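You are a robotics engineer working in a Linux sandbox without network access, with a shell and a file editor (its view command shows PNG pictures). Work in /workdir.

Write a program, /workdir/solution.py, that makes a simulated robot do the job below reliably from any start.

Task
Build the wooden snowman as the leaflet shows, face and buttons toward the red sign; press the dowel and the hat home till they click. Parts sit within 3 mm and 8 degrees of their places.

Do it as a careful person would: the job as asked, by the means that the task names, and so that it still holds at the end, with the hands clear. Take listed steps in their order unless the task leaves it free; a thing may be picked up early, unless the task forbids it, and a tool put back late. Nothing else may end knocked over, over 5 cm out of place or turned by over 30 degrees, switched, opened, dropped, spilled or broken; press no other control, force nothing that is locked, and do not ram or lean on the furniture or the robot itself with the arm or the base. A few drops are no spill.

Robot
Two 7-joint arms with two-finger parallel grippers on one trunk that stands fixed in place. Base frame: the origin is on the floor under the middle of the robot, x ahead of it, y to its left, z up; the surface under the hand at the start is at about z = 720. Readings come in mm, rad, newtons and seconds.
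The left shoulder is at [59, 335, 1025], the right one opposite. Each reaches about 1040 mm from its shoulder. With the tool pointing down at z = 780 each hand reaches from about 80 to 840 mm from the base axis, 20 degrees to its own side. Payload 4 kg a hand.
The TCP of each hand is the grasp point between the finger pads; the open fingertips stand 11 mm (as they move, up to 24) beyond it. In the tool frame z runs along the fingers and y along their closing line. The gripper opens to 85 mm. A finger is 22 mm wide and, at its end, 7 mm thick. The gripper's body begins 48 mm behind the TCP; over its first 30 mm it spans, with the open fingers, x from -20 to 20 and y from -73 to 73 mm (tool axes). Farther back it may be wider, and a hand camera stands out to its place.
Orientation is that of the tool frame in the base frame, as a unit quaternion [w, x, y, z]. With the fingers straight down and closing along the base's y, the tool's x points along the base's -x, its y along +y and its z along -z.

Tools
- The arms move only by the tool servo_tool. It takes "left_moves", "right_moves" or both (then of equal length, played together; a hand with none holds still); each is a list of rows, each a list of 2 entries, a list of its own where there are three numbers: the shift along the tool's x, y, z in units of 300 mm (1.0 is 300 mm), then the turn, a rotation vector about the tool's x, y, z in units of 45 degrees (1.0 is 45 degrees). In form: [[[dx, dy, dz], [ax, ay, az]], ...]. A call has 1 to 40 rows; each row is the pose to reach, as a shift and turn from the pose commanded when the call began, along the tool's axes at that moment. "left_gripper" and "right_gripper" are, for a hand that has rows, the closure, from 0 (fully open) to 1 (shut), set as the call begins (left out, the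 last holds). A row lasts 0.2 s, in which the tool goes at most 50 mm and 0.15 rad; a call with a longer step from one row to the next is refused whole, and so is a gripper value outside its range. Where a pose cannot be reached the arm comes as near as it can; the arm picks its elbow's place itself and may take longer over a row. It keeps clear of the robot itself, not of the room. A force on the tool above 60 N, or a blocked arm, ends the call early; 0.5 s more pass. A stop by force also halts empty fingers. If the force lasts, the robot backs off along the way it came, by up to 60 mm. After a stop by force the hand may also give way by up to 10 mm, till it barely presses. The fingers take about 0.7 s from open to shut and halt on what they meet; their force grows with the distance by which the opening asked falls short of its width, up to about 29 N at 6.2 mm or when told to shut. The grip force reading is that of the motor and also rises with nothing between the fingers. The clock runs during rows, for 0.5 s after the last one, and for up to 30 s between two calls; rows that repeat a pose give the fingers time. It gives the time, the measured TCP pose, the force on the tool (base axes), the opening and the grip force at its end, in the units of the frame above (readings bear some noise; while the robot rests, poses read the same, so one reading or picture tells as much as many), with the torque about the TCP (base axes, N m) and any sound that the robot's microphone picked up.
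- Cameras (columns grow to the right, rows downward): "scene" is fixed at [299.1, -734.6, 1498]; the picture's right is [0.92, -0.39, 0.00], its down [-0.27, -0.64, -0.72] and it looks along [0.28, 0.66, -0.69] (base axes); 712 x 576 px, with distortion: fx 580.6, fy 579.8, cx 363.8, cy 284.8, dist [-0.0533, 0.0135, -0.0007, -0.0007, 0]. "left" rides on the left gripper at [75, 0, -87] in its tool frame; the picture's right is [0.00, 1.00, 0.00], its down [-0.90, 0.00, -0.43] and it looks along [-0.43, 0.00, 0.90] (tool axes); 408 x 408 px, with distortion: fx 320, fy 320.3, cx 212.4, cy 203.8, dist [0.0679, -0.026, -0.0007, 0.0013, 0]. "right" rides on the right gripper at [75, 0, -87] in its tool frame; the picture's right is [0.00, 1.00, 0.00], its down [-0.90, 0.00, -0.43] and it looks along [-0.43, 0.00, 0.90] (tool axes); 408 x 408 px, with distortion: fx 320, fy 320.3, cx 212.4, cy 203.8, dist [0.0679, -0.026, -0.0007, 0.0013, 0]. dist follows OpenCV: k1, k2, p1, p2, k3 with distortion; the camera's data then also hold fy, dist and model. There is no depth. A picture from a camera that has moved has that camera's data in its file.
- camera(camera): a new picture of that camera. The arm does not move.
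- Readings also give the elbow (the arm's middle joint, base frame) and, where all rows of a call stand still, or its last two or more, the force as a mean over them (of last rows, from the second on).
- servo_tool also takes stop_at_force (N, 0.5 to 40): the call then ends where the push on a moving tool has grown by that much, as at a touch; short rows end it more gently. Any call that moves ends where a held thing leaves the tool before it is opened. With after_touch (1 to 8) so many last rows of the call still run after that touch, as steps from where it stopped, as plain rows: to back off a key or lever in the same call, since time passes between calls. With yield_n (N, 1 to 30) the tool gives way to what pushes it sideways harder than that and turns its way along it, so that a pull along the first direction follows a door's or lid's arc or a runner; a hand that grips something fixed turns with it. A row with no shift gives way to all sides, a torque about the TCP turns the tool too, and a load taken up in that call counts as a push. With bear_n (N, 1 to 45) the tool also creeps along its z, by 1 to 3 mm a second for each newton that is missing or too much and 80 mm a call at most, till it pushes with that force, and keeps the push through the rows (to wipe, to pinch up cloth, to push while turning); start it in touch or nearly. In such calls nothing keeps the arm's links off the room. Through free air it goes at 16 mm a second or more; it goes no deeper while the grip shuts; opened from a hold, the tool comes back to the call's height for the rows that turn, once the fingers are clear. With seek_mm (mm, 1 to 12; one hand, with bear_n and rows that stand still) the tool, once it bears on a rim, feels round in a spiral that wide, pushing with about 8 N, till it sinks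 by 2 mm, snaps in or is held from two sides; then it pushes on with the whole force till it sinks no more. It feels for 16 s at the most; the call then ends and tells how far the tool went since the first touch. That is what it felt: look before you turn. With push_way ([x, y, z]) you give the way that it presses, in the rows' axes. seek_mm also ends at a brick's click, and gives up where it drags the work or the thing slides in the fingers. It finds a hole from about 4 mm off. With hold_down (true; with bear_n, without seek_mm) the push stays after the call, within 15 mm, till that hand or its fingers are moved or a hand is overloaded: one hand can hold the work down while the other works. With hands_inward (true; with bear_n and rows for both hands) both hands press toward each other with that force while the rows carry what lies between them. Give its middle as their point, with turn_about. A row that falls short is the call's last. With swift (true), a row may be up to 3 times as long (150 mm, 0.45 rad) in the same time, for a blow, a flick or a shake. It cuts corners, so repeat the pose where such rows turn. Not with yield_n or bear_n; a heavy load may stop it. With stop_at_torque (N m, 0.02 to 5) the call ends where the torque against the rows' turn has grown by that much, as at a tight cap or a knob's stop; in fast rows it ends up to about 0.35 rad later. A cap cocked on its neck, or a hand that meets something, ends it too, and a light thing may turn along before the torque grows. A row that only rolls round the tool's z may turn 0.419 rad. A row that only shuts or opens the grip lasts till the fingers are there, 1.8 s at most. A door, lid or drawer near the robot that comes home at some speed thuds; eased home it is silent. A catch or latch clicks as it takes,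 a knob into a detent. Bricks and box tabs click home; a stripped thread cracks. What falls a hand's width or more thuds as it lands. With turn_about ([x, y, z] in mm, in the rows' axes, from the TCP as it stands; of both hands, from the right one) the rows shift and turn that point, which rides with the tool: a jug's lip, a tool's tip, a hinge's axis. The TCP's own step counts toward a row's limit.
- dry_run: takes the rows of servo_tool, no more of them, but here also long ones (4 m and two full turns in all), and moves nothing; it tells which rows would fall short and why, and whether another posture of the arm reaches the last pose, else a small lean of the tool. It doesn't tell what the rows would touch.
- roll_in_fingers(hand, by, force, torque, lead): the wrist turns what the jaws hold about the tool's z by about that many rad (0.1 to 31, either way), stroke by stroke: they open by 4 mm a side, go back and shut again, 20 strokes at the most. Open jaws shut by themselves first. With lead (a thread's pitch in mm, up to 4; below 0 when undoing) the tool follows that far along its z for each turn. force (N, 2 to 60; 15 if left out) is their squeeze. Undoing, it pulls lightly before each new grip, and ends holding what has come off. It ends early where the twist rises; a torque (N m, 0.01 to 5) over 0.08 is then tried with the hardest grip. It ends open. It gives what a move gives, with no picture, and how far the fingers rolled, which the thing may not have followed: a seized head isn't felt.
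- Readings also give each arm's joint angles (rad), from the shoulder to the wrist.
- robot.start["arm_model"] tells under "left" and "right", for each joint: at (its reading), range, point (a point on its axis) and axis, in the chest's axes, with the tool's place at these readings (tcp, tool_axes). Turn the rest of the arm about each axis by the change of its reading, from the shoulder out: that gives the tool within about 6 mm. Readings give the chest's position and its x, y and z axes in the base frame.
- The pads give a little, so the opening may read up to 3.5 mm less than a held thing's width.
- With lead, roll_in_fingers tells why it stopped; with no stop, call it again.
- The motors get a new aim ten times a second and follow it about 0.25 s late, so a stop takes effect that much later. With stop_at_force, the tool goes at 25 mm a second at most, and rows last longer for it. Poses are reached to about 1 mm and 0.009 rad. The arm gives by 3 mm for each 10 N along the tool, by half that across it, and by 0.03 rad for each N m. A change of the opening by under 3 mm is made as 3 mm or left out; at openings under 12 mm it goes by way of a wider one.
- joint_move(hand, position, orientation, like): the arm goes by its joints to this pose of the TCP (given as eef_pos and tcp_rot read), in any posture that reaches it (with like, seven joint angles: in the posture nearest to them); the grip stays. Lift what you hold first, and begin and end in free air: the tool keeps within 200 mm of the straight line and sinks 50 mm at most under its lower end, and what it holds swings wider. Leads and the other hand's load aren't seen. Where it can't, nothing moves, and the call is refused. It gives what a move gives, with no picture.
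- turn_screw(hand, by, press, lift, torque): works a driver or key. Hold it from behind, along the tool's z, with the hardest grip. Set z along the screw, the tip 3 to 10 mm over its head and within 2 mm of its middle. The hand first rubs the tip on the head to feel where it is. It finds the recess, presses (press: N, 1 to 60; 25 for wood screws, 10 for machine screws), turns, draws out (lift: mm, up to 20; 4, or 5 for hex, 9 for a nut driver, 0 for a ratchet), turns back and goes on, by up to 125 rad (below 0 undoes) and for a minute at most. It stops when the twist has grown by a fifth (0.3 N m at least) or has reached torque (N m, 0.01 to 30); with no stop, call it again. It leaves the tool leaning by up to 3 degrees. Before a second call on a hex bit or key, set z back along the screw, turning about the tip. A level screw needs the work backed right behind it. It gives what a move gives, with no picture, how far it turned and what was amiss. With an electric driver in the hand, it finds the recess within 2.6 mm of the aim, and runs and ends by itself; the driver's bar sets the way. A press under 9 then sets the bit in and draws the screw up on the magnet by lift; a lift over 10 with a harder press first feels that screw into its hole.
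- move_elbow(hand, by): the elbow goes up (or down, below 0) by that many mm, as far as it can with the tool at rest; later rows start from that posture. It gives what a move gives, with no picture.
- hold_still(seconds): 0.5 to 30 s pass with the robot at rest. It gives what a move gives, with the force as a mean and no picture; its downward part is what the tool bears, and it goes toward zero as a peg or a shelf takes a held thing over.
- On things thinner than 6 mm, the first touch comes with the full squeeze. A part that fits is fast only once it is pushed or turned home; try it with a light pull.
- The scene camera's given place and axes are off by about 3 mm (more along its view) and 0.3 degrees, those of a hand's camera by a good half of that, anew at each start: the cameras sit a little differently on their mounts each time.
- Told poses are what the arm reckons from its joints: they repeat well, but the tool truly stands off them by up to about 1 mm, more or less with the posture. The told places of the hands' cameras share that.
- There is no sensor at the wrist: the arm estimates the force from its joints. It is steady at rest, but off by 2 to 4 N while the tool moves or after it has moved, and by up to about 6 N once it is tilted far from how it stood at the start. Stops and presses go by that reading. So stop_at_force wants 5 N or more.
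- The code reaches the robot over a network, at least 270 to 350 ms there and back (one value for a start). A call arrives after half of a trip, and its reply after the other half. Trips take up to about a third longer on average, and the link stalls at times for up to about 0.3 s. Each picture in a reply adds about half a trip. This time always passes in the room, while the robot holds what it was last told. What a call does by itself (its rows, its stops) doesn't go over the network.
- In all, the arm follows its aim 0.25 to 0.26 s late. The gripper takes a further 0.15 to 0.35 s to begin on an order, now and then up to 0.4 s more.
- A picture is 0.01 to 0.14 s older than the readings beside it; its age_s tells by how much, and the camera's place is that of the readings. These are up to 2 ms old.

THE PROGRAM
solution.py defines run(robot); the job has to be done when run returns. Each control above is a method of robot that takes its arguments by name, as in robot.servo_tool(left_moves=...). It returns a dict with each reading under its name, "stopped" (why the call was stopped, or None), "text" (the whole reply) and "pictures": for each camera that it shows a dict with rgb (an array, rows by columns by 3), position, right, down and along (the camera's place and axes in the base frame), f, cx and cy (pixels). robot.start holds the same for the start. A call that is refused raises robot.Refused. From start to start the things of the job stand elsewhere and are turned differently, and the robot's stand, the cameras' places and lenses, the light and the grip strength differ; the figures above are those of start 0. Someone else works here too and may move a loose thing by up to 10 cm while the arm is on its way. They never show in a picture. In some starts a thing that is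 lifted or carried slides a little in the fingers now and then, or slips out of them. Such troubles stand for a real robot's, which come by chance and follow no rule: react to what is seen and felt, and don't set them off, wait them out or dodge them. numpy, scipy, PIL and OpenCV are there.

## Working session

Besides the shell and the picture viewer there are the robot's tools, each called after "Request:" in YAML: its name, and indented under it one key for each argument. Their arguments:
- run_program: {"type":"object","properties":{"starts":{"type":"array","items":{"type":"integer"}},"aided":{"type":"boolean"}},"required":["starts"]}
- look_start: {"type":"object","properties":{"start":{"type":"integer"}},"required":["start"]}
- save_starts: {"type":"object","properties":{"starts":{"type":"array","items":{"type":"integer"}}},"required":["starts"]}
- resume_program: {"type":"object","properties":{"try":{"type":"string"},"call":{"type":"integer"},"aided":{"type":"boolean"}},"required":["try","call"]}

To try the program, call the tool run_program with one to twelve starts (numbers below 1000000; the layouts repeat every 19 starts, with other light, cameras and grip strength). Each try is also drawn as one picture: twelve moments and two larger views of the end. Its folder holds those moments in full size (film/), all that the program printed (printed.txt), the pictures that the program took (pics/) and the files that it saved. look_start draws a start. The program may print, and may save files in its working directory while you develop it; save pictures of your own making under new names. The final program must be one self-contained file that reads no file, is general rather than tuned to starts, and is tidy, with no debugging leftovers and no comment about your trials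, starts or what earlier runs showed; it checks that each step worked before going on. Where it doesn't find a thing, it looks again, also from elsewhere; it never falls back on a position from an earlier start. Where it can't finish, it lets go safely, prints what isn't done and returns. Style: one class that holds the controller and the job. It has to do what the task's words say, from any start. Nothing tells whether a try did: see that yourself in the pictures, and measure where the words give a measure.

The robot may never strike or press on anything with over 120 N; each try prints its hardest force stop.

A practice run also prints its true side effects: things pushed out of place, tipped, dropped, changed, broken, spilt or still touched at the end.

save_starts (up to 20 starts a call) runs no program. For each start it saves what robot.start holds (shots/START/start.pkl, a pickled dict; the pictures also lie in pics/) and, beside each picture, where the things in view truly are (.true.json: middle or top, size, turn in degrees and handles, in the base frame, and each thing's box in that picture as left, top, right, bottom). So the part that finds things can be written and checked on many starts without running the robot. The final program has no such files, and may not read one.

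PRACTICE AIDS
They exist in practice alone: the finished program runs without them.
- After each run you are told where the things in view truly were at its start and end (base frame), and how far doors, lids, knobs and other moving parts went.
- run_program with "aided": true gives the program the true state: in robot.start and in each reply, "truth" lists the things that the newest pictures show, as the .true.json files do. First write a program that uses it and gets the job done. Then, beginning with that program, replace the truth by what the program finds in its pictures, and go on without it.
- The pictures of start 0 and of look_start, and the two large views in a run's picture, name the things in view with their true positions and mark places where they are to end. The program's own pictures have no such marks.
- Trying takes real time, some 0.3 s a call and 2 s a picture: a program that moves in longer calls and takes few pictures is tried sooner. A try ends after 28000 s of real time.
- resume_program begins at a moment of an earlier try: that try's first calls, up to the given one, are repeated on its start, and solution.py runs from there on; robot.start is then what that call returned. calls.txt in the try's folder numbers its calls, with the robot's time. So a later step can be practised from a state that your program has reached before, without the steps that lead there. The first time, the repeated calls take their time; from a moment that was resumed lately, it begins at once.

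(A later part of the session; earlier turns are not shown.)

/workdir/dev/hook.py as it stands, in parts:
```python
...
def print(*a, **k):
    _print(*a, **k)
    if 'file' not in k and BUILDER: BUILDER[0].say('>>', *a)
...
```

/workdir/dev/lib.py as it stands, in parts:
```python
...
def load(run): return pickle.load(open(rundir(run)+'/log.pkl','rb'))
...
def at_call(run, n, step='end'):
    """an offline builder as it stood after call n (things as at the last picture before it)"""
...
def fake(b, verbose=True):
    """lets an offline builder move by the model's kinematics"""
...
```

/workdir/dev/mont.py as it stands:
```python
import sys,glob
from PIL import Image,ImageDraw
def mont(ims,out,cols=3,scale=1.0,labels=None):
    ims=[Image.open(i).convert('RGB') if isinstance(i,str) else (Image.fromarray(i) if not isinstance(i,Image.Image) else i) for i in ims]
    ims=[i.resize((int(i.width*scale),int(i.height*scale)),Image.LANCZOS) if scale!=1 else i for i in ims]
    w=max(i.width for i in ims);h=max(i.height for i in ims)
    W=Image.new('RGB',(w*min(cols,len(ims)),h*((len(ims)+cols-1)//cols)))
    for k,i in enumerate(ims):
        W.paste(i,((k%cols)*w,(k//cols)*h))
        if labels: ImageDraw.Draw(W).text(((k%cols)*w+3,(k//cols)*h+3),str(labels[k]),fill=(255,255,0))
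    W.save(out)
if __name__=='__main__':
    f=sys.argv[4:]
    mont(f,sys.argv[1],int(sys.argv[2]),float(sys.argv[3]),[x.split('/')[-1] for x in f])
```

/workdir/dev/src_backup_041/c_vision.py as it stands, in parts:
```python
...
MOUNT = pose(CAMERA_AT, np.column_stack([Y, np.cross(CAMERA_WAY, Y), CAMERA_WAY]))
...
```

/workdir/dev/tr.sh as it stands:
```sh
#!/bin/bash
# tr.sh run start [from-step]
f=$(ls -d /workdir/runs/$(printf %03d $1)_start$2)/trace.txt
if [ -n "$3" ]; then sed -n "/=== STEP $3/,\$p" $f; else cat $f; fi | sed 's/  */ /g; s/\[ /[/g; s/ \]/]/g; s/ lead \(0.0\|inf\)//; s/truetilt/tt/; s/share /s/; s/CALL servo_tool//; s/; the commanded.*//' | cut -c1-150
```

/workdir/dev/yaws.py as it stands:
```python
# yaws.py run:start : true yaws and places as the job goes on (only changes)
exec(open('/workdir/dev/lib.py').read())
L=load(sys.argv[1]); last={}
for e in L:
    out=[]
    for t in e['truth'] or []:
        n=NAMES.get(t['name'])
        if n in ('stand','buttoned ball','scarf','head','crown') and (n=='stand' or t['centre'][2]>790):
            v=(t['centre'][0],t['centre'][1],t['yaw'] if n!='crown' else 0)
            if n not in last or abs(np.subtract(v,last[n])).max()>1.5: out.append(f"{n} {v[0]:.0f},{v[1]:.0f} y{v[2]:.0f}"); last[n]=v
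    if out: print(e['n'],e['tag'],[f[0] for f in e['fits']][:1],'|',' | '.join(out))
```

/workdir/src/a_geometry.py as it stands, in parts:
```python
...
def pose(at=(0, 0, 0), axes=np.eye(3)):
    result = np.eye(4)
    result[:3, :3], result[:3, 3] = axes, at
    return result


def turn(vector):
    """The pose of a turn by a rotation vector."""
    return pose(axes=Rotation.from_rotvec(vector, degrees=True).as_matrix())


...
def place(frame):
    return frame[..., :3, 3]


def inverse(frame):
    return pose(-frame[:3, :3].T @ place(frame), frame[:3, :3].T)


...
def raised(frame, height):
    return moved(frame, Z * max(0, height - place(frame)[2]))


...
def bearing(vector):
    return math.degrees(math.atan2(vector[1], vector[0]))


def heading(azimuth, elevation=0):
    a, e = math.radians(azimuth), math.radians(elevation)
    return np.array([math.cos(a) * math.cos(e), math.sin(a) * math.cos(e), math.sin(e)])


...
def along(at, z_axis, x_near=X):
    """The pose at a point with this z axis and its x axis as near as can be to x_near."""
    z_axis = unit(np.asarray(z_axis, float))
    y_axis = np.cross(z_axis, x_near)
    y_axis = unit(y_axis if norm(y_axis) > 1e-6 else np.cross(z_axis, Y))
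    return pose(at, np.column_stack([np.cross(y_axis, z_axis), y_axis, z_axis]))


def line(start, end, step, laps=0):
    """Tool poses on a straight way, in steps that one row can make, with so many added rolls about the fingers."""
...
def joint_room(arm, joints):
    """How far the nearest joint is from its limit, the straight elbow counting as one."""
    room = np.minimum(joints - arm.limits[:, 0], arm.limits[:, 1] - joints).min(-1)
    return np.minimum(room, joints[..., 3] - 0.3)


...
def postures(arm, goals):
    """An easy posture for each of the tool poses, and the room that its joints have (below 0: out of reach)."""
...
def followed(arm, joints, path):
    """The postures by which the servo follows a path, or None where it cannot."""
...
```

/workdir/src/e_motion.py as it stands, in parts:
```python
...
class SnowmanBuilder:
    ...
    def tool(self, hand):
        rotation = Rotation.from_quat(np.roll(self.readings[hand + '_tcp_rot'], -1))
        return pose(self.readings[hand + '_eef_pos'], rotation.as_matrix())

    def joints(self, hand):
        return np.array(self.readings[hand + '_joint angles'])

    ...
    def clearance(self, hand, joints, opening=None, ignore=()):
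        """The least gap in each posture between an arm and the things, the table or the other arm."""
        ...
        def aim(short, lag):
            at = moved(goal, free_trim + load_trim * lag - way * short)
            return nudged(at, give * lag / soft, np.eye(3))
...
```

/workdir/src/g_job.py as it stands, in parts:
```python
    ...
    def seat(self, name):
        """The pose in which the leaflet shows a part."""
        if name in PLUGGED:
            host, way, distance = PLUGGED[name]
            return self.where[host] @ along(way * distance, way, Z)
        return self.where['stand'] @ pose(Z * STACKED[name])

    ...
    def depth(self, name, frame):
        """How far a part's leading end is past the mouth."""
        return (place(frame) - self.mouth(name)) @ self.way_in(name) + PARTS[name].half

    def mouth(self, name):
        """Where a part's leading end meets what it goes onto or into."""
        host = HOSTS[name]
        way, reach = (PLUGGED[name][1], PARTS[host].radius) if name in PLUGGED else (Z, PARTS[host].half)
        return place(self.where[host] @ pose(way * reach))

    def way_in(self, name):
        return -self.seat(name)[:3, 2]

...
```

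View /workdir/runs/042_start22/film.png

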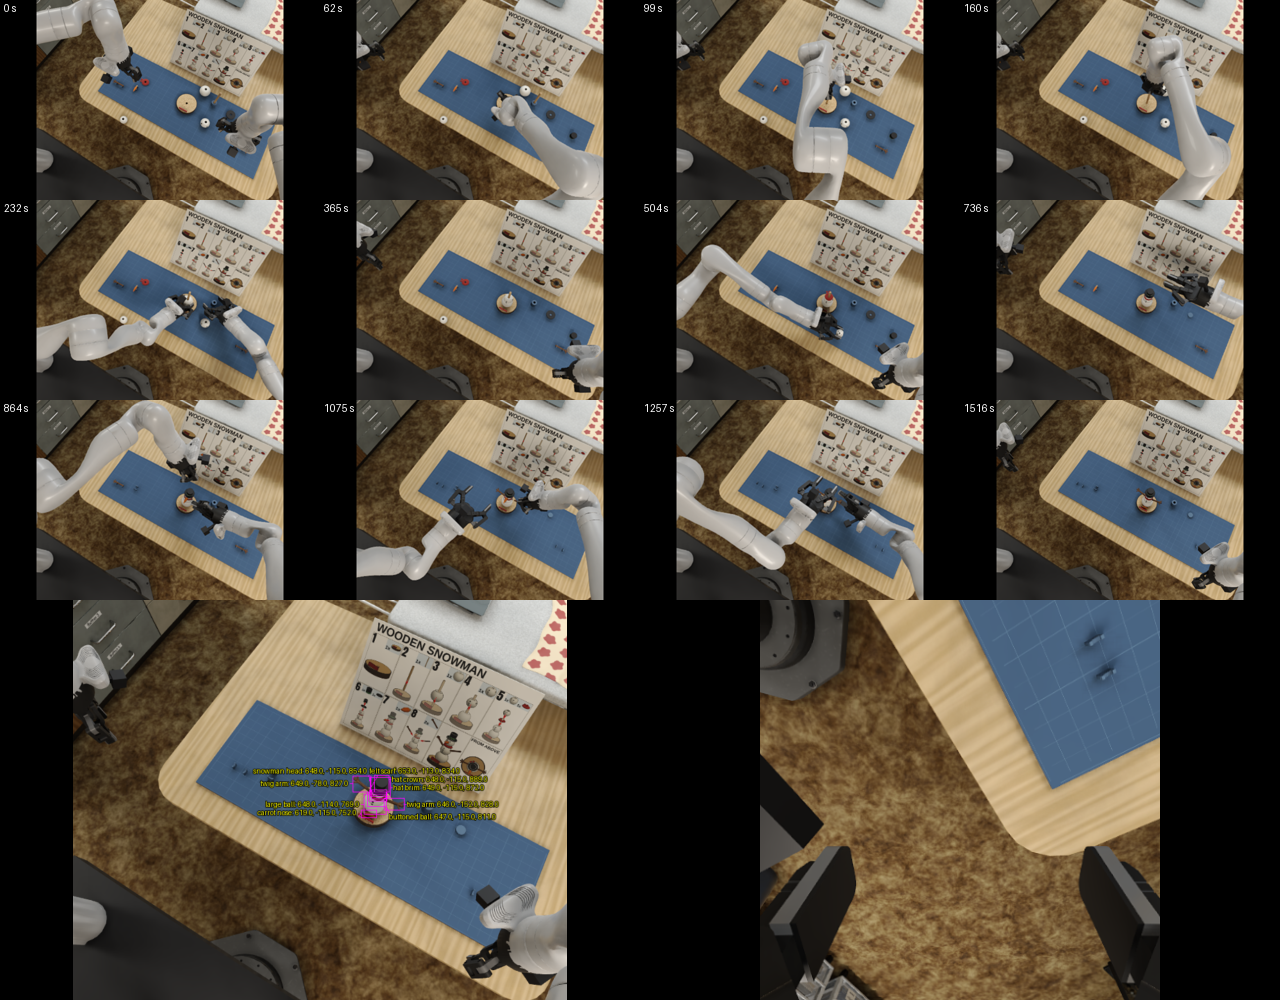

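```bash
cd /workdir && cat dev/calls.py; python dev/calls.py 42:22 678 684; python dev/calls.py 42:29 133 143; python dev/calls.py 42:37 538 566
```

```text
# calls.py run first last hand
exec(open('/workdir/dev/lib.py').read())
C=pickle.load(open(rundir(sys.argv[1])+'/calls.pkl','rb')); lo,hi=int(sys.argv[2]),int(sys.argv[3])
for n,name,k,aim,fn,r in C:
    if lo<=n<=hi and name!='camera':
        h='left' if 'left_moves' in k or k.get('hand')=='left' else 'right'
        T=tl(r|{'pictures':{}},h)
        print(n,fn[:8],h[0],k.get(h+'_moves'),f"{r['clock']:.0f}",'at',place(T).round(1),'rot',turn_of(T@inverse(aim[h])).round(1),'prevaim-at',(place(aim[h])-place(T)).round(1),'F',np.array(r[h+'_ft_force']),'w',r[h+'_gripper_width'],r[h+'_finger_force'])
678 <genexpr r 3 1467 at [605.5 -64.2 901.6] rot [-0.1 -0.1 -0.2] prevaim-at [32.6 -1.3 30.9] F [ 0.1 -0.3 -1.8] w 85.1 0.0
680 <genexpr r 4 1469 at [605.4 -64.1 970.2] rot [ 0.  0. -0.] prevaim-at [ -0.    0.3 -68.8] F [-2.   0.  -4.2] w 85.1 0.0
681 <genexpr r None 1476 at [ 643.2 -181.   969.8] rot [119.3  69.1 -60. ] prevaim-at [-37.8 117.2   0.2] F [ 0.9 -1.5 -5.9] w 85.1 0.1
682 <genexpr r 5 1478 at [ 642.8 -180.4  840.3] rot [-0.1 -0.   0.2] prevaim-at [ -0.   -0.4 129.7] F [-0.4 -1.8 -6.1] w 85.1 0.0
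684 <genexpr r 32 1486 at [622.2 -20.6 880.1] rot [-119.5  -69.1   60. ] prevaim-at [  20.6 -160.2  -38.8] F [-0.9  0.3 -2.5] w 85.1 0.1
133 take l 15 279 at [526.7  47.3 797.1] rot [-47.3  -0.9 -95.6] prevaim-at [-25.8  10.3  14.1] F [-0.5 -0.4 -0.4] w 62.4 0.1
135 take l 5 282 at [507.8  39.7 761. ] rot [0.3 0.3 0. ] prevaim-at [19.3  7.9 36. ] F [ 1.4 -0.9  0.3] w 62.4 0.1
136 push l 2 283 at [505.4  39.7 757.2] rot [0.3 0.3 0.1] prevaim-at [2.6 0.3 4.3] F [ 1.6  0.8 -1.1] w 62.4 0.0
137 push l 2 284 at [503.8  37.9 753.4] rot [0.3 0.3 0.1] prevaim-at [1.7 1.4 3.8] F [ 0.9 -0.6 -0.3] w 62.4 0.0
138 grip l 2 286 at [503.8  38.4 753.5] rot [-0.1  0.2  0.1] prevaim-at [-0.3 -0.1 -0.1] F [-0.6 -0.6  0.5] w 45.1 39.7
139 carry l 4 288 at [503.7  38.6 778.5] rot [-0.1  0.   0. ] prevaim-at [ -0.2  -0.3 -25.1] F [ 0.9 -1.4 -1.8] w 45.1 39.5
140 <genexpr l 28 290 at [503.   38.5 904.3] rot [-0.2 -0.2  0.2] prevaim-at [   0.5   -0.2 -125.9] F [ 2.4 -0.3 -3.6] w 32.3 1.2
141 <genexpr l 24 296 at [594.4 -68.4 969.5] rot [  9.5  -6.3 159.3] prevaim-at [-91.4 106.9 -65.2] F [ 1.   0.6 -0.6] w 0.0 23.1
142 <genexpr r 6 298 at [ 603.2 -141.5  836.6] rot [-7.2 30.5 -7.3] prevaim-at [ 21.4  12.7 -38.8] F [-1.   0.4  1. ] w 85.3 0.1
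538 carry l 4 1120 at [565.2 263.6 785.1] rot [ 0.   0.1 -0.2] prevaim-at [ -0.   -0.3 -25.3] F [-1.1 -1.2 -2.7] w 6.8 56.0
539 <genexpr l 13 1124 at [652.3 -49.8 862.2] rot [24.8  1.   3.7] prevaim-at [-87.1 313.1 -77.4] F [-0.1 -1.2 -0.9] w 6.8 56.0
541 <genexpr r 26 1131 at [ 430.1 -430.4 1000.1] rot [  83.1    1.8 -119.6] prevaim-at [ 139.6  354.3 -123.7] F [-1.3  0.3  0.7] w 85.2 0.1
542 push l 2 1134 at [651.3 -52.1 855.2] rot [ 0.   0.1 -0. ] prevaim-at [0.6 0.9 6.5] F [ 0.6 -1.  -1.5] w 6.8 56.6
543 push l 2 1135 at [652.2 -51.7 849.8] rot [ 0.   0.1 -0. ] prevaim-at [-0.6 -0.7  5.9] F [ 0.5 -1.3 -0.7] w 6.8 56.0
544 push l 2 1136 at [652.3 -51.5 844. ] rot [-0.   0.1 -0. ] prevaim-at [-0.3 -0.6  5.7] F [ 0.  -1.5 -0.3] w 6.8 55.5
545 push l 2 1138 at [651.9 -51.4 837.7] rot [-0.   0.1 -0. ] prevaim-at [-0.1 -0.4  6. ] F [ 0.5 -2.2 -0.2] w 6.8 56.0
546 push l 2 1139 at [651.8 -51.3 832.3] rot [-0.   0.1 -0. ] prevaim-at [-0.2 -0.4  5.4] F [ 0.  -1.   0.4] w 6.8 56.0
547 push l 2 1140 at [651.6 -51.3 826.1] rot [-0.   0.1 -0. ] prevaim-at [ 0.  -0.3  5.6] F [-0.1 -0.5 -0.7] w 6.8 56.5
548 push l 2 1142 at [652.  -51.5 819.4] rot [-0.  0. -0.] prevaim-at [-0.5 -0.   6.3] F [ 0.4 -1.2  0.2] w 6.8 56.1
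549 push l 2 1143 at [652.2 -51.4 814.4] rot [-0.  0. -0.] prevaim-at [-0.5 -0.1  5.3] F [ 0.6 -0.5 -0.4] w 6.8 55.9
550 push l 2 1144 at [652.3 -51.2 808.2] rot [-0.   0.1 -0. ] prevaim-at [-0.5 -0.2  5.5] F [-0.1 -0.6  0. ] w 6.8 56.1
551 push l 2 1145 at [651.7 -51.  802. ] rot [-0.  0. -0.] prevaim-at [-0.2 -0.2  5.7] F [-0.4 -0.5  0.5] w 6.8 56.0
552 push l 2 1146 at [651.9 -51.  796. ] rot [-0.  0. -0.] prevaim-at [-0.5 -0.3  5.7] F [-0.4  0.3  0.2] w 6.8 56.0
553 push l 2 1148 at [651.9 -51.  790. ] rot [-0.   0.1 -0. ] prevaim-at [-0.4 -0.4  5.7] F [0.  0.2 0.8] w 6.8 56.4
554 push l 2 1149 at [652.1 -50.9 784.6] rot [-0.2  0.1  0.1] prevaim-at [-0.6 -0.5  5.1] F [-0.4 -0.1  2.6] w 6.8 56.3
555 push l 2 1150 at [652.5 -50.5 780.5] rot [-0.2 -0.1  0.1] prevaim-at [-1.  -1.   3.2] F [-1.3  1.1  5. ] w 6.8 56.6
556 push l 2 1151 at [651.  -51.8 780.4] rot [-0.1  0.1  0.1] prevaim-at [ 0.3  0.2 -2.7] F [-0.4 -0.2  1.1] w 6.8 55.9
557 draw_bac l 2 1153 at [650.9 -51.9 780.4] rot [-0.   0.1  0.1] prevaim-at [ 0.4 -0.  -0. ] F [-0.4 -0.3  0.5] w 14.8 0.0
558 draw_bac l 5 1155 at [649.4 -24.6 816.6] rot [-0.   0.1  0.1] prevaim-at [  1.9 -27.3 -36.2] F [-0.1 -1.  -2.2] w 14.8 0.0
559 <genexpr l 13 1159 at [ 430.   430.2 1000.3] rot [36.  10.7 25.6] prevaim-at [ 219.8 -455.  -184. ] F [ 1.7 -0.2  0. ] w 14.8 0.0
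560 go r 10 1162 at [ 610.2 -115.6  864.3] rot [ -9.4 -15.7  59.6] prevaim-at [-180.2 -314.4  135.7] F [0.5 1.7 0.1] w 85.2 0.0
562 <genexpr r 18 1167 at [634.7 -70.7 835.6] rot [ 16.1  -3.1 -82.2] prevaim-at [-24.8 -45.1  28.4] F [2.  1.5 0.9] w 85.2 0.0
564 <genexpr r 22 1174 at [651.9 -29.8 835.2] rot [-27.7  16.  107.6] prevaim-at [-17.1 -41.3  -0.1] F [1.5 0.1 0.3] w 85.2 0.1
566 <genexpr r 11 1179 at [ 609.2 -115.7  864.3] rot [ 16.1  -5.1 -25.3] prevaim-at [ 43.   85.7 -29. ] F [1.1 1.7 0.3] w 85.2 0.1
```

```bash
cd /workdir && dev/tr.sh 42 25 "scarf" | grep -v "see_host stand" | head -150 | cut -c1-135; python dev/yaws.py 42:25
```

```text
[173 370s] === STEP scarf
[175 375s] inspect scarf l 1 [455.7 435.8 730.5] az 177.0 tilt 1.6 s0.96 err [-4.3 -2.2 0.5] yaw 2.0 tt 0
[177 379s] inspect scarf l 2 [455.4 436.1 730.1] az 176.1 tilt 0.9 s0.90 err [-4.6 -1.9 0.1] yaw 1.1 tt 0
[177 379s] PLAN scarf left cost 28 pick az -49 tilt 0 camaz 21 put az 25 tilt 0 camaz 25 [595. 34. 834.] yaw 180 grip [0. -0. 19.6]
[180 384s] take scarf l 1 [454.5 436. 729.9] az 176.0 tilt 0.0 s0.88 err [-5.5 -2. -0.1] yaw 1.0 tt 0
[187 397s] see_load scarf l 1 [570.3 58.7 921.9] az 179.2 tilt 0.4 s0.90 err [-4.7 -3.3 -0.1] yaw 0.2 tt 0
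[187 397s] see_host dowel l 1 [596.3 35.1 810.] az -0.5 tilt 0.4 s1.00 err [1.3 0.1 0.] yaw 89.5 tt 0
[197 409s] see_load scarf l 1 [596. 35.3 885.6] az 179.1 tilt 0.3 s0.90 err [-5. -2.7 -0.4] yaw 0.1 tt 1
[197 409s] pushed scarf short -0.4 clicks 1
[200 415s] pushed scarf short -58.4 clicks 1
[206 430s] inspect scarf l 1 [594.9 35. 833.8] az 178.1 tilt 4.4 s0.73 err [-5.1 -3. -0.2] yaw -0.9 tt 0
[208 434s] inspect scarf l 2 [595.5 35.5 833.3] az 172.2 tilt 1.7 s0.62 err [-4.5 -2.5 -0.7] yaw -6.8 tt 0
[208 434s] PLAN scarf left cost 52 pick az -113 tilt 82 camaz -113 put az -106 tilt 82 camaz -106 [595. 34. 834.] yaw 179 grip [-10. -0
[213 453s] take scarf l 1 [595.7 37.1 834.] az 173.5 tilt 0.0 s0.49 err [-4.3 -0.9 -0.] yaw -5.5 tt 0
[225 482s] inspect scarf l 1 [594.6 35.6 834.1] az -163.4 tilt 0.8 s0.74 err [-3.4 -2.4 0.1] yaw 0.6 tt 0
[228 491s] inspect scarf l 2 [593.9 34.5 833.5] az -163.6 tilt 0.7 s0.63 err [-4.1 -3.5 -0.5] yaw 0.4 tt 0
[228 491s] PLAN scarf left cost 52 pick az -89 tilt 82 camaz -89 put az -104 tilt 82 camaz -104 [595. 35. 834.] yaw -179 grip [-10. -0.
[232 502s] take scarf l 1 [593.8 34.5 834.] az -164.2 tilt 0.0 s0.82 err [-4.2 -3.5 -0.] yaw -0.2 tt 0
[238 513s] >> scarf: the fingers missed the scarf
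[245 535s] inspect scarf l 1 [591.9 32.5 834.2] az -157.5 tilt 1.2 s0.77 err [-3.1 -3.5 0.2] yaw 0.5 tt 0
[249 547s] inspect scarf l 2 [591.5 32. 833.3] az -157.6 tilt 2.0 s0.62 err [-3.5 -4. -0.7] yaw 0.4 tt 0
[249 547s] PLAN scarf left cost 54 pick az -68 tilt 75 camaz -68 put az -87 tilt 75 camaz -87 [592. 34. 834.] yaw -177 grip [-9.8 -0. 1
[254 567s] take scarf l 1 [591.5 33. 834.] az -158.1 tilt 0.0 s0.92 err [-3.5 -3. -0.] yaw -0.1 tt 0
[265 594s] inspect scarf l 1 [593.8 31.4 834.3] az -159.7 tilt 1.4 s0.76 err [-3.2 -2.6 0.3] yaw 0.3 tt 0
[267 597s] inspect scarf l 2 [593.3 30.4 833.6] az -159.8 tilt 1.1 s0.66 err [-3.7 -3.6 -0.4] yaw 0.2 tt 0
[267 597s] PLAN scarf right cost 54 pick az 110 tilt 82 camaz 110 put az 94 tilt 82 camaz 94 [592. 34. 834.] yaw -176 grip [-10. -0. 12
[272 616s] take scarf r 1 [593.5 29.6 834.] az -159.0 tilt 0.0 s0.78 err [-3.5 -4.4 -0.] yaw 1.0 tt 0
[283 637s] inspect scarf l 1 [594.2 33.9 834.8] az -171.6 tilt 3.3 s0.70 err [-2.8 -2.1 0.8] yaw -6.6 tt 0
[286 648s] inspect scarf l 2 [592.5 32. 833.9] az 168.1 tilt 3.5 s0.66 err [-4.5 -4. -0.1] yaw -26.9 tt 0
[286 648s] PLAN scarf right cost 55 pick az 78 tilt 75 camaz 78 put az 94 tilt 75 camaz 94 [592. 34. 834.] yaw -176 grip [-9.8 -0. 12.6
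[288 652s] take scarf r 1 [592.8 31.1 834.] az 168.8 tilt 0.0 s0.76 err [-4.2 -4.9 -0.] yaw -26.2 tt 0
[299 674s] inspect scarf l 1 [593.5 33.4 834.5] az -150.0 tilt 1.1 s0.79 err [-2.5 -3.6 0.5] yaw 0.0 tt 0
[301 678s] inspect scarf l 2 [592.5 31.5 833.7] az -176.2 tilt 3.9 s0.62 err [-3.5 -5.5 -0.3] yaw -26.2 tt 0
[301 678s] === DONE scarf
[301 678s] === STEP head
[303 681s] inspect head l 1 [490.3 221. 741.6] az 11.9 tilt 1.1 s0.98 lead 0.2 err [0.3 -0. -0.4] yaw -0.1 tt 0
[305 686s] inspect head l 2 [490.2 221.1 741.8] az 11.8 tilt 0.5 s0.98 lead 2.0 err [0.2 0.1 -0.2] yaw -0.2 tt 0
[305 686s] PLAN head left cost 12 pick az -62 tilt 0 camaz -78 put az 94 tilt 0 camaz 94 [592. 34. 854.] yaw -176 grip [0. 0. 11.1]
[308 693s] take head l 1 [490.5 221. 742.] az 12.0 tilt 0.0 s1.00 err [0.5 0. 0.] yaw 0.0 tt 0
[316 708s] see_load head l 1 [568.3 23. 934.6] az -176.3 tilt 0.4 s0.91 err [0.3 -0. 0.6] yaw -0.3 tt 0
[316 708s] see_host dowel l 1 [593.4 32.3 810.] az 4.5 tilt 0.2 s1.00 err [0.4 -0.7 0.] yaw 92.5 tt 1
[325 721s] pushed head short -0.7 clicks 1
[328 726s] pushed head short -49.7 clicks 1
[334 740s] inspect head l 1 [592.5 33. 854.1] az -176.5 tilt 0.4 s0.90 lead 3.1 err [-0.5 0. 0.1] yaw -0.5 tt 0
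[336 746s] inspect head l 2 [592.6 33.2 854.1] az -175.8 tilt 0.2 s0.91 lead 6.9 err [-0.4 0.2 0.1] yaw 0.2 tt 0
[336 746s] === DONE head
[336 746s] === STEP brim
[338 749s] inspect brim r 1 [654.6 -185.3 737.2] az 0.2 tilt 1.2 s0.84 err [-0.4 -0.3 0.2] yaw -179.8 tt 0
[340 753s] inspect brim r 2 [654.7 -185.2 737.3] az 1.1 tilt 1.1 s0.86 err [-0.3 -0.2 0.3] yaw -178.9 tt 0
[340 753s] PLAN brim right cost 14 pick az -123 tilt 0 camaz -179 put az -177 tilt 0 camaz -177 [591. 33. 872.] yaw 3 grip [0. -0. 11.2
[343 762s] take brim r 1 [653. -184.9 737.5] az 1.1 tilt 0.0 s0.91 err [-2. 0.1 0.5] yaw -178.9 tt 0
[353 787s] see_load brim r 1 [617.6 7.7 901.8] az 2.9 tilt 1.7 s0.87 err [-1.4 -0.3 0.8] yaw -179.1 tt 1
[353 787s] see_host dowel r 1 [590.6 33.7 810.] az -0.9 tilt 0.7 s0.90 err [-1.4 0.7 0.] yaw 87.1 tt 0
[362 800s] pushed brim short 0.3 clicks 1
[367 807s] pushed brim short -16.3 clicks 1
[372 818s] inspect brim l 1 [593.2 32.3 871.8] az 3.1 tilt 0.3 s0.88 err [0.2 -0.7 -0.2] yaw -178.9 tt 0
[374 824s] inspect brim l 2 [593.4 32.6 871.9] az 3.3 tilt 0.4 s0.86 err [0.4 -0.4 -0.1] yaw -178.7 tt 0
[374 824s] === DONE brim
[374 824s] === STEP crown
[376 827s] inspect crown r 1 [619.5 -346.4 738.4] az -1.9 tilt 2.3 s0.91 err [1.5 -0.4 -0.6] yaw 133.1 tt 0
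[378 832s] inspect crown r 2 [618.3 -346.2 739.2] az -1.4 tilt 2.6 s0.86 err [0.3 -0.2 0.2] yaw 133.6 tt 0
[378 832s] PLAN crown right cost 23 pick az 49 tilt 0 camaz 44 put az -72 tilt 0 camaz -72 [592. 33. 888.] yaw -117 grip [-0. -0. 12.]
[381 842s] take crown r 1 [617.7 -346.2 739.] az -1.4 tilt 0.0 s1.00 err [-0.3 -0.2 0.] yaw 133.6 tt 0
[391 869s] see_load crown r 1 [566.8 45.5 911.1] az -116.7 tilt 1.2 s1.00 err [-0.2 0.5 0.1] yaw 134.3 tt 0
[391 869s] see_host dowel r 1 [592.8 32.5 810.] az -0.0 tilt 0.2 s0.97 err [0.8 -0.5 0.] yaw 88.0 tt 0
[400 881s] pushed crown short -0.3 clicks 1
[405 887s]  None ['heard: snap']
[406 889s] pushed crown short -12.7 clicks 2
[411 900s] inspect crown l 1 [592.3 31.4 888.5] az -116.2 tilt 1.2 s0.96 err [0.3 -1.6 -0.5] yaw 134.8 tt 0
[413 904s] inspect crown l 2 [592.3 32.8 889.2] az -118.2 tilt 2.2 s0.92 err [0.3 -0.2 0.2] yaw 132.8 tt 0
[413 904s] === DONE crown
[413 904s] === STEP nose
[415 908s] inspect nose l 1 [535.9 304.5 741.9] az 150.7 tilt 90.3 s0.99 err [0.9 -0.5 -0.1] yaw 0.5 tt 0
[417 912s] inspect nose l 2 [535.7 304.8 742.3] az 26.4 tilt 89.8 s0.98 err [0.7 -0.2 0.3] yaw 0.2 tt 0
[417 912s] PLAN nose right cost 68 pick az 0 tilt 45 camaz -180 put az -0 tilt 45 camaz 180 [500. 180. 731.] yaw 0 grip [12.1 0. 17.3]
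[422 930s] take nose r 1 [534. 304.8 742.] az 0.1 tilt 90.0 s1.00 err [-1. -0.2 0.] yaw 0.1 tt 0
[429 941s] see_load nose r 1 [500. 180.3 756.7] az 180.0 tilt 90.0 s1.00 err [-1. -0.7 -0.3] yaw 1.7 tt 2
[439 961s] inspect nose l 1 [501.4 180.1 731.1] az -173.6 tilt 92.9 s0.99 err [0.4 0.1 0.1] yaw 0.9 tt 0
[441 964s] inspect nose l 2 [501.5 180. 730.6] az -93.0 tilt 90.0 s0.96 err [0.5 -0. -0.4] yaw -0.1 tt 0
[441 964s] PLAN nose right cost 31 pick az -1 tilt 5 camaz 179 put az 88 tilt 60 camaz 180 [566. 32. 854.] yaw -86 grip [-8.8 0. 21.9]
[444 974s] take nose r 1 [501.4 179.9 731.5] az 179.0 tilt 90.0 s0.96 err [0.4 -0.1 0.5] yaw 0.0 tt 0
[453 997s] see_load nose r 1 [592.5 -5.6 873.8] az -129.6 tilt 90.1 s1.00 err [-0.5 -0.6 -0.2] yaw 0.5 tt 60
[453 997s] see_host head r 1 [592.4 32.9 853.9] az -175.5 tilt 0.7 s0.92 err [-0.6 -0.1 -0.1] yaw -0.5 tt 0
[456 1005s] see_load nose l 1 [543.1 29.3 854.4] az -90.8 tilt 90.1 s0.98 err [1.1 0.3 0.4] yaw 0.0 tt 61
[456 1005s] watch head l 1 [592.6 32.9 853.8] az -175.5 tilt 0.7 s0.89 err [-0.4 -0.1 -0.2] yaw -0.5 tt 0
[467 1024s] pushed crown short 1.6 clicks 2
[473 1032s] pushed nose short -6.7 clicks 2
[477 1037s] pushed nose short -13.7 clicks 2
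[483 1047s] inspect nose l 1 [566.1 30.5 854.1] az -21.2 tilt 88.4 s1.00 err [0.1 0.5 0.1] yaw 0.1 tt 60
[487 1059s] inspect nose l 2 [566.1 30.5 854.1] az -6.4 tilt 88.7 s0.91 err [0.1 0.5 0.1] yaw 1.1 tt 60
[492 1078s] pushed nose short 65.5 clicks 2
[496 1084s] inspect nose l 1 [566.3 29. 853.7] az -8.2 tilt 88.0 s1.00 err [0.3 -1. -0.3] yaw -0.7 tt 60
[501 1101s] inspect nose l 2 [566.5 30.1 854.1] az -24.3 tilt 88.3 s0.92 err [0.5 0.1 0.1] yaw 0.4 tt 60
[501 1101s] === DONE nose
[501 1101s] === STEP left twig
[503 1106s] inspect left twig l 1 [515.3 397.5 742.6] az 177.3 tilt 90.0 s0.88 err [0.3 0.5 0.6] yaw 0.1 tt 0
[505 1109s] inspect left twig l 2 [515.3 397.5 742.1] az -169.3 tilt 89.9 s0.92 err [0.3 0.5 0.1] yaw -0.1 tt 0
[505 1109s] PLAN left twig left cost 18 pick az -90 tilt 62 camaz -90 put az -86 tilt 37 camaz -86 [590. 70. 828.] yaw -86 grip [-8. 0.
[510 1125s] take left twig l 1 [515.2 397.7 742.] az -90.1 tilt 90.0 s0.85 err [0.2 0.7 -0.] yaw -0.1 tt 0
[517 1137s] see_load left twig l 1 [601. 91.6 838.8] az -86.3 tilt 65.1 s0.85 err [-0. 0.6 0.8] yaw -0.2 tt 25
[517 1137s] see_host buttoned ball l 1 [593. 33. 811.] az -170.1 tilt 0.6 s0.71 err [-0. 0. 0.] yaw 15.9 tt 0
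[519 1140s] see_load left twig l 1 [576.9 104.6 858.1] az -86.0 tilt 65.2 s0.82 err [-0.1 0.6 1.1] yaw -0.0 tt 25
[519 1140s] see_host buttoned ball l 1 [592.7 33.2 811.] az 174.7 tilt 0.3 s0.71 err [-0.3 0.2 0.] yaw 0.7 tt 0
[524 1154s] see_load left twig l 1 [600.5 92.2 838.7] az -86.0 tilt 65.0 s0.85 err [0.5 0.2 0.7] yaw 0.9 tt 25
[524 1154s] see_host buttoned ball l 1 [592.8 33.1 811.] az -170.0 tilt 0.4 s0.59 err [-0.2 0.1 0.] yaw 16.0 tt 0
[526 1157s] see_load left twig l 1 [576.7 104.8 858.3] az -85.6 tilt 64.9 s0.82 err [-0.3 0.8 0.3] yaw 1.0 tt 25
[526 1157s] see_host buttoned ball l 1 [592.7 33.5 811.] az 174.7 tilt 0.3 s0.73 err [-0.3 0.5 0.] yaw 0.7 tt 0
[529 1161s] see_load left twig r 1 [597.6 93.8 838.9] az -94.8 tilt 64.5 s0.96 err [-0.4 0.8 -0.1] yaw 0.8 tt 25
[529 1161s] watch buttoned ball r 1 [592.7 33.4 810.8] az 174.7 tilt 0.8 s0.90 err [-0.3 0.4 -0.2] yaw 0.7 tt 0
[540 1179s] pushed crown short 1.5 clicks 2
[546 1186s] pushed left twig short -6.7 clicks 2
[552 1194s] pushed left twig short -15.1 clicks 2
[558 1204s] inspect left twig l 1 [599.1 71. 828.7] az -66.7 tilt 64.6 s0.96 err [1.1 2. 0.7] yaw 1.3 tt 29
[561 1211s] inspect left twig l 2 [598.5 69.5 828.] az -68.7 tilt 64.5 s0.96 err [0.5 0.5 0.] yaw 2.4 tt 29
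[561 1211s] === DONE left twig
[561 1211s] === STEP right twig
[563 1216s] inspect right twig r 1 [483.2 -507.7 741.1] az 149.5 tilt 89.2 s0.62 err [-41.8 -210.7 -0.9] yaw 90.2 tt 0
[565 1219s] inspect right twig r 2 [489.2 -557.1 629.8] az 105.3 tilt 89.6 s0.50 err [-35.8 -260.1 -112.2] yaw 89.8 tt 0
[571 1238s] inspect right twig r 1 [588.4 -3.3 828.] az 70.1 tilt 69.5 s0.32 err [-9.6 -72.3 -0.] yaw -178.9 tt 29
[574 1248s] inspect right twig r 2 [586.9 -3.3 826.5] az 74.0 tilt 67.2 s0.41 err [-11.1 -72.3 -1.5] yaw -174.5 tt 29
[586 1274s] inspect right twig r 1 [524.7 -297.6 741.8] az 137.9 tilt 89.5 s0.94 err [-0.3 -0.6 -0.2] yaw 0.4 tt 0
[588 1277s] inspect right twig r 2 [524.6 -297.5 741.4] az 130.7 tilt 89.9 s0.88 err [-0.4 -0.5 -0.6] yaw 0.2 tt 0
[588 1277s] PLAN right twig right cost 28 pick az 90 tilt 62 camaz 90 put az 85 tilt 38 camaz 84 [588. -4. 827.] yaw 84 grip [-8. 0. 22
[593 1294s] take right twig r 1 [524.9 -297.6 742.] az 89.9 tilt 90.0 s0.87 err [-0.1 -0.6 -0.] yaw -0.1 tt 0
[600 1306s] see_load right twig r 1 [598. -26.7 837.9] az 84.1 tilt 65.7 s0.88 err [0. -0.7 -0.1] yaw -0.2 tt 24
[600 1306s] see_host buttoned ball r 1 [592.4 32.3 811.] az 171.2 tilt 0.3 s0.92 err [-0.6 0.3 0.] yaw 1.2 tt 0
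[605 1323s] see_load right twig l 1 [583. -28.9 838.5] az 81.1 tilt 65.5 s0.81 err [-0. -0.9 0.5] yaw 0.3 tt 25
[605 1323s] watch buttoned ball l 1 [592.4 32.3 810.8] az 171.2 tilt 0.1 s0.86 err [-0.6 0.3 -0.2] yaw 1.2 tt 0
[606 1326s] >> right twig: no hand can get there
[611 1345s] see_load right twig r 1 [499.5 179.9 754.4] az -169.1 tilt 90.0 s0.85 err [-0.5 -1.1 -0.6] yaw -0.5 tt 0
[622 1388s] inspect right twig l 1 [501.1 180.5 729.6] az -70.6 tilt 90.2 s0.85 err [1.1 -0.5 0.6] yaw 0.1 tt 0
[624 1391s] inspect right twig l 2 [500.5 180.3 729.1] az -87.4 tilt 90.6 s0.87 err [0.5 -0.7 0.1] yaw -0.4 tt 0
[624 1391s] === STEP buttoned ball
[627 1402s] inspect buttoned ball l 1 [592. 31.9 811.7] az 170.1 tilt 0.0 s0.88 lead 2.1 err [-1. -0.1 0.7] yaw 0.1 tt 0
[631 1413s] inspect buttoned ball l 2 [592.7 32. 811.1] az 170.4 tilt 0.4 s0.82 lead 3.1 err [-0.3 0. 0.1] yaw 0.4 tt 0
[631 1413s] PLAN buttoned ball right cost 31 pick az 95 tilt 75 camaz 95 put az 109 tilt 75 camaz 109 [592. 33. 811.] yaw -176 grip [-0
[634 1420s] take buttoned ball r 1 [592.5 32.4 811.] az 170.4 tilt 0.0 s0.90 err [-0.5 0.4 -0.] yaw 0.4 tt 0
[643 1435s] inspect buttoned ball l 1 [592.3 32.8 811.2] az -175.9 tilt 0.3 s0.89 lead 0.5 err [-0.7 0.8 0.2] yaw 0.1 tt 0
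[647 1446s] inspect buttoned ball l 2 [592.8 31.9 810.8] az -176.5 tilt 0.3 s0.90 lead 2.6 err [-0.2 -0.1 -0.2] yaw -0.5 tt 0
[647 1446s] === DONE buttoned ball
[649 1451s] inspect right twig l 1 [500.7 180.8 729.2] az -79.6 tilt 90.5 s0.87 err [0.7 -0.2 0.2] yaw -0.0 tt 0
[651 1454s] inspect right twig l 2 [500.9 180.9 728.7] az -157.7 tilt 90.4 s0.85 err [0.9 -0.1 -0.3] yaw -0.1 tt 0
[651 1454s] PLAN right twig right cost 68 pick az 91 tilt 0 camaz 91 put az 120 tilt 0 camaz 120 [500. -240. 729.] yaw 0 grip [-7. 0. 2
[655 1467s] take right twig r 1 [500.4 180.3 729.2] az -89.3 tilt 90.0 s0.75 err [0.4 -0.7 0.2] yaw -0.3 tt 0
[662 1483s] see_load right twig r 1 [499.8 -239.9 753.7] az 50.9 tilt 89.9 s1.00 err [-0.2 0.1 -0.3] yaw -0.4 tt 0
[671 1497s] inspect right twig r 1 [500.3 -240.4 730.5] az 90.3 tilt 88.0 s0.86 err [0.3 -0.4 1.5] yaw -0.0 tt 0
[673 1502s] inspect right twig r 2 [500.1 -240.1 729.1] az -153.8 tilt 89.8 s0.83 err [0.1 -0.1 0.1] yaw 0.0 tt 0
[673 1502s] PLAN right twig right cost 30 pick az 120 tilt 62 camaz 120 put az 93 tilt 37 camaz 93 [595. -4. 828.] yaw 93 grip [-8. 0. 
[676 1510s] take right twig r 1 [499.3 -238.5 729.3] az 119.8 tilt 90.0 s0.79 err [-0.7 1.5 0.3] yaw -0.2 tt 0
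[683 1521s] see_load right twig r 1 [607.8 -26.1 838.5] az 93.8 tilt 64.9 s0.65 err [-1.2 1.9 -0.5] yaw -0.1 tt 25
4 overview [] | stand 595,35 y-90
151 sight ['buttoned ball'] | buttoned ball 534,-12 y-90
169 find_stand [] | buttoned ball 595,35 y-90
187 sight ['scarf'] | scarf 575,62 y-91
197 insert ['scarf'] | scarf 601,38 y-91
222 find_stand [] | buttoned ball 594,35 y-88 | scarf 598,38 y-74
242 find_stand [] | buttoned ball 592,33 y-86 | scarf 595,36 y-68 | stand 593,34 y-86
263 find_stand [] | buttoned ball 593,31 y-96 | scarf 597,34 y-70
281 find_stand [] | buttoned ball 593,33 y-96 | scarf 597,36 y-75
297 find_stand [] | scarf 596,37 y-60
316 sight ['head'] | head 568,23 y-86
332 find_stand [] | head 593,33 y-86
391 sight ['crown'] | crown 567,45 y0
411 inspect ['crown'] | crown 592,33 y0
483 inspect ['nose'] | head 593,33 y-84
558 inspect ['left twig'] | buttoned ball 593,32 y-100 | scarf 596,36 y-62
643 inspect ['buttoned ball'] | buttoned ball 593,32 y-86 | scarf 595,37 y-49 | head 593,32 y-71
715 inspect ['right twig'] | buttoned ball 593,33 y-91 | scarf 595,37 y-54 | head 593,32 y-76
734 inspect ['right twig'] | crown 594,32 y0
765 inspect ['buttoned ball'] | buttoned ball 594,32 y-86 | scarf 596,37 y-49 | head 594,32 y-71
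857 inspect ['head'] | head 593,33 y-86
```

```bash
cd /workdir && cat > dev/t_b.py <<'EOF'
exec(open('/workdir/dev/lib.py').read())
def why(b,hand,goal,opening=None):
    arm=b.arms[hand]; (easy,),(room,)=postures(arm,[goal])
    c=[b.clearance(hand,easy,opening,('other arm',)),b.clearance(hand,easy,opening),b.clearance(hand,b.joints(hand),opening)]
    print('room',room,'now',joint_room(arm,b.joints(hand)),'clear',np.round(c,1),'easy',easy,'now',b.joints(hand))
    for nm,start,post in (('start',b.aim[hand],b.joints(hand)),('goal',goal,easy)):
      for label,end in (('direct',goal if nm=='start' else b.aim[hand]),('up',raised(start,970)),('back60',start@pose(-Z*60)),('back150',start@pose(-Z*150))):
        j=followed(arm,post,line(start,end,10))
        print(' ',nm,label,None if j is None else (b.clearance(hand,j,opening).round(0), b.clearance(hand,j,opening,('other arm',)).round(0)))
b=fake(at_call('42:37',540))
ld=b.held['left']; name=ld.name
e=[e for e in load('42:37') if e['n']==540][0]
for f in e['fits']:
    if f[0]=='buttoned ball': b.where[f[0]]=f[1]
    if f[0]=='left twig': ld.grip=inverse(b.tool('left'))@f[1]
full=b.depth(name,b.seat(name))
goal=b.seat(name)@pose((0,0,full+12))@inverse(ld.grip)
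print(place(goal),place(b.aim['left']))
why(b,'left',goal)
b=fake(at_call('42:38',422))
ld=b.held['left'];way=b.way_in(ld.name); target=b.mouth(ld.name)
for aside,rise,roll in ((95,25,90),(115,25,90),(75,35,60)):
    w=heading(bearing(way)-aside,rise); eye=along(target+w*140,-w)
    G=eye@turn(Z*roll)@turn(X*-8)@inverse(MOUNT); print(place(G),G[:3,2],G[:3,0],place(b.aim['right']),b.aim['right'][:3,2])
    why(b,'right',G,85)
EOF
python dev/t_b.py; python dev/calls.py 42:38 418 424; python - <<'EOF'
exec(open('/workdir/dev/lib.py').read())
last=None
for e in load('42:27'):
    v=[(t['centre'],t['yaw'],t['tilt']) for t in e['truth'] if 'twig' in t['name'] and t['centre'][1]>0]
    if v and v!=last: print(e['n'],e['tag'],v); last=v
EOF
```

```text
[634.18 -49.   862.88] [652.3 -49.8 862.2]
room 0.975794962629523 now 0.8399999999999999 clear [12.   4.4 11.3] easy [-0.    1.02 -0.73  1.28  0.05  0.66  1.07] now [ 0.06  1.04 -0.6   1.14 -0.12  0.79  1.26]
  start direct (array([11.,  4.]), array([11., 12.]))
  start up (array([13., 12., 11.,  9.,  9., 13., 16., 17., 21., 27., 31.]), array([13., 12., 11.,  9.,  9., 13., 16., 17., 21., 27., 34.]))
  start back60 (array([18., 22., 25., 29., 34., 39., 41.]), array([18., 22., 27., 31., 34., 39., 44.]))
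  start back150 (array([18., 23., 27., 32., 38., 41., 42., 42., 44., 47., 51., 56., 62., 69., 76.]), array([ 18.,  24.,  29.,  33.,  38.,  44.,  51.,  59.,  67.,  75.,  83.,  91.,  98., 107., 115.]))
  goal direct (array([11., 12.]), array([11., 12.]))
  goal up (array([ 1., -1., -1.,  1.,  2.,  4.,  8.,  9., 10., 12., 16.]), array([13., 12., 11.,  9.,  9., 13., 17., 17., 21., 27., 34.]))
  goal back60 (array([ 6.,  9., 14., 18., 23., 28.]), array([19., 24., 30., 33., 39., 45.]))
  goal back150 (array([ 6.,  9., 14., 18., 23., 28., 29., 29., 31., 35., 40., 46., 53., 57., 62.]), array([ 19.,  24.,  30.,  33.,  39.,  45.,  52.,  59.,  68.,  76.,  84.,  92., 100., 108., 116.]))
[543.77 -49.41 795.15] [ 0.99 -0.03 -0.14] [0.14 0.2  0.97] [486.8 -39.9 922.3] [ 0.99  0.02 -0.14]
room 0.14497183564508664 now -0.010959999999999859 clear [23.8 23.8 24.8] easy [ 0.69  1.36 -0.41  2.05  2.29  1.9  -2.85] now [ 0.64  1.13 -0.73  2.29  2.15  2.05 -3.06]
  start direct None
  start up None
  start back60 None
  start back150 None
  goal direct None
  goal up (array([25., 21., 18., 15., 15., 10.,  5.,  1.,  0., -1., -1.,  0., -0.,  1.,  5.,  9.,  8.,  5.]), array([25., 27., 23., 20., 20., 22., 24., 27., 29., 32., 34., 36., 40., 45., 51., 59., 66., 73.]))
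  goal back60 None
  goal back150 None
[540.14 -55.91 807.99] [ 0.95 -0.21 -0.22] [0.3  0.65 0.7 ] [486.8 -39.9 922.3] [ 0.99  0.02 -0.14]
room 0.25641017650986386 now -0.010959999999999859 clear [12.3 12.3 24.8] easy [ 0.71  1.27 -0.49  1.97  2.05  1.79 -2.2 ] now [ 0.64  1.13 -0.73  2.29  2.15  2.05 -3.06]
  start direct None
  start up None
  start back60 None
  start back150 None
  goal direct None
  goal up (array([13., 14., 16., 16., 17., 17., 18., 17., 14., 13., 13., 14., 13., 12., 13., 15., 18.]), array([13., 14., 18., 24., 27., 30., 31., 29., 28., 29., 33., 36., 39., 42., 43., 46., 51.]))
  goal back60 (array([15., 19., 26., 35., 44., 51.]), array([15., 19., 26., 35., 44., 51.]))
  goal back150 (array([15., 19., 26., 35., 44., 51., 53., 55., 58., 60., 62., 64., 67., 69., 71.]), array([15., 19., 26., 35., 44., 51., 53., 55., 58., 60., 62., 64., 67., 69., 71.]))
[543.17 -62.12 803.48] [ 0.91  0.27 -0.3 ] [0.27 0.17 0.95] [486.8 -39.9 922.3] [ 0.99  0.02 -0.14]
room 0.18726710753000209 now -0.010959999999999859 clear [20.2 20.2 24.8] easy [ 0.64  1.18 -0.12  2.34 -0.42 -1.65  0.04] now [ 0.64  1.13 -0.73  2.29  2.15  2.05 -3.06]
  start direct None
  start up None
  start back60 None
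  start back150 None
  goal direct (array([24., 28., 31., 27., 25., 26., 29., 24., 21., 19., 18., 20., 22., 25.]), array([24., 28., 31., 27., 25., 26., 29., 32., 36., 42., 48., 56., 63., 71.]))
  goal up (array([21., 24., 26., 25., 22., 20., 19., 18., 16., 17., 17., 18., 20., 22., 24., 20., 19.]), array([21., 24., 26., 25., 22., 20., 21., 24., 27., 29., 32., 35., 39., 45., 52., 60., 68.]))
  goal back60 None
  goal back150 None
418 <genexpr r 22 875 at [ 430.4 -430.3 1000.5] rot [  60.    14.2 -110.7] prevaim-at [ 95.6 361.  -90.6] F [-2.4 -1.2  0.6] w 85.1 0.2
419 go l 12 878 at [583.    0.5 861.7] rot [25.3  0.1 -0.5] prevaim-at [-67.8 312.6 -77.3] F [1.4 3.1 1.8] w 6.8 39.1
421 plug l 2 881 at [596.6   2.9 862.4] rot [ 0.6 -0.1 -0.2] prevaim-at [-13.7  -1.9  -1.5] F [0.2 1.9 1.3] w 6.8 38.8
422 <genexpr r 21 889 at [486.8 -39.9 922.3] rot [  7.5 -81.8  -6.3] prevaim-at [ -56.8 -390.1   77.7] F [-1.4 -1.7  0.4] w 85.1 0.1
423 set_down l 7 892 at [499.7  95.8 772.2] rot [-25.4   0.    0.9] prevaim-at [ 96.7 -93.1  90. ] F [1.8 1.7 4.4] w 6.8 39.3
3 overview [([515.0, 297.0, 742.0], 90.0, 0)]
362 set_down [([517.0, 300.0, 740.0], 108.0, 68)]
494 set_down [([500.0, 79.0, 766.0], 110.0, 47)]
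505 find_stand [([506.0, 83.0, 730.0], 104.0, 9)]
522 set_down [([500.0, 79.0, 755.0], 104.0, 0)]
532 find_stand [([500.0, 80.0, 729.0], 104.0, 0)]
549 set_down [([501.0, 78.0, 754.0], 104.0, 0)]
558 find_stand [([500.0, 79.0, 729.0], 104.0, 0)]
575 set_down [([500.0, 79.0, 755.0], 104.0, 0)]
584 find_stand [([500.0, 79.0, 729.0], 104.0, 0)]
601 set_down [([500.0, 80.0, 754.0], 104.0, 0)]
```

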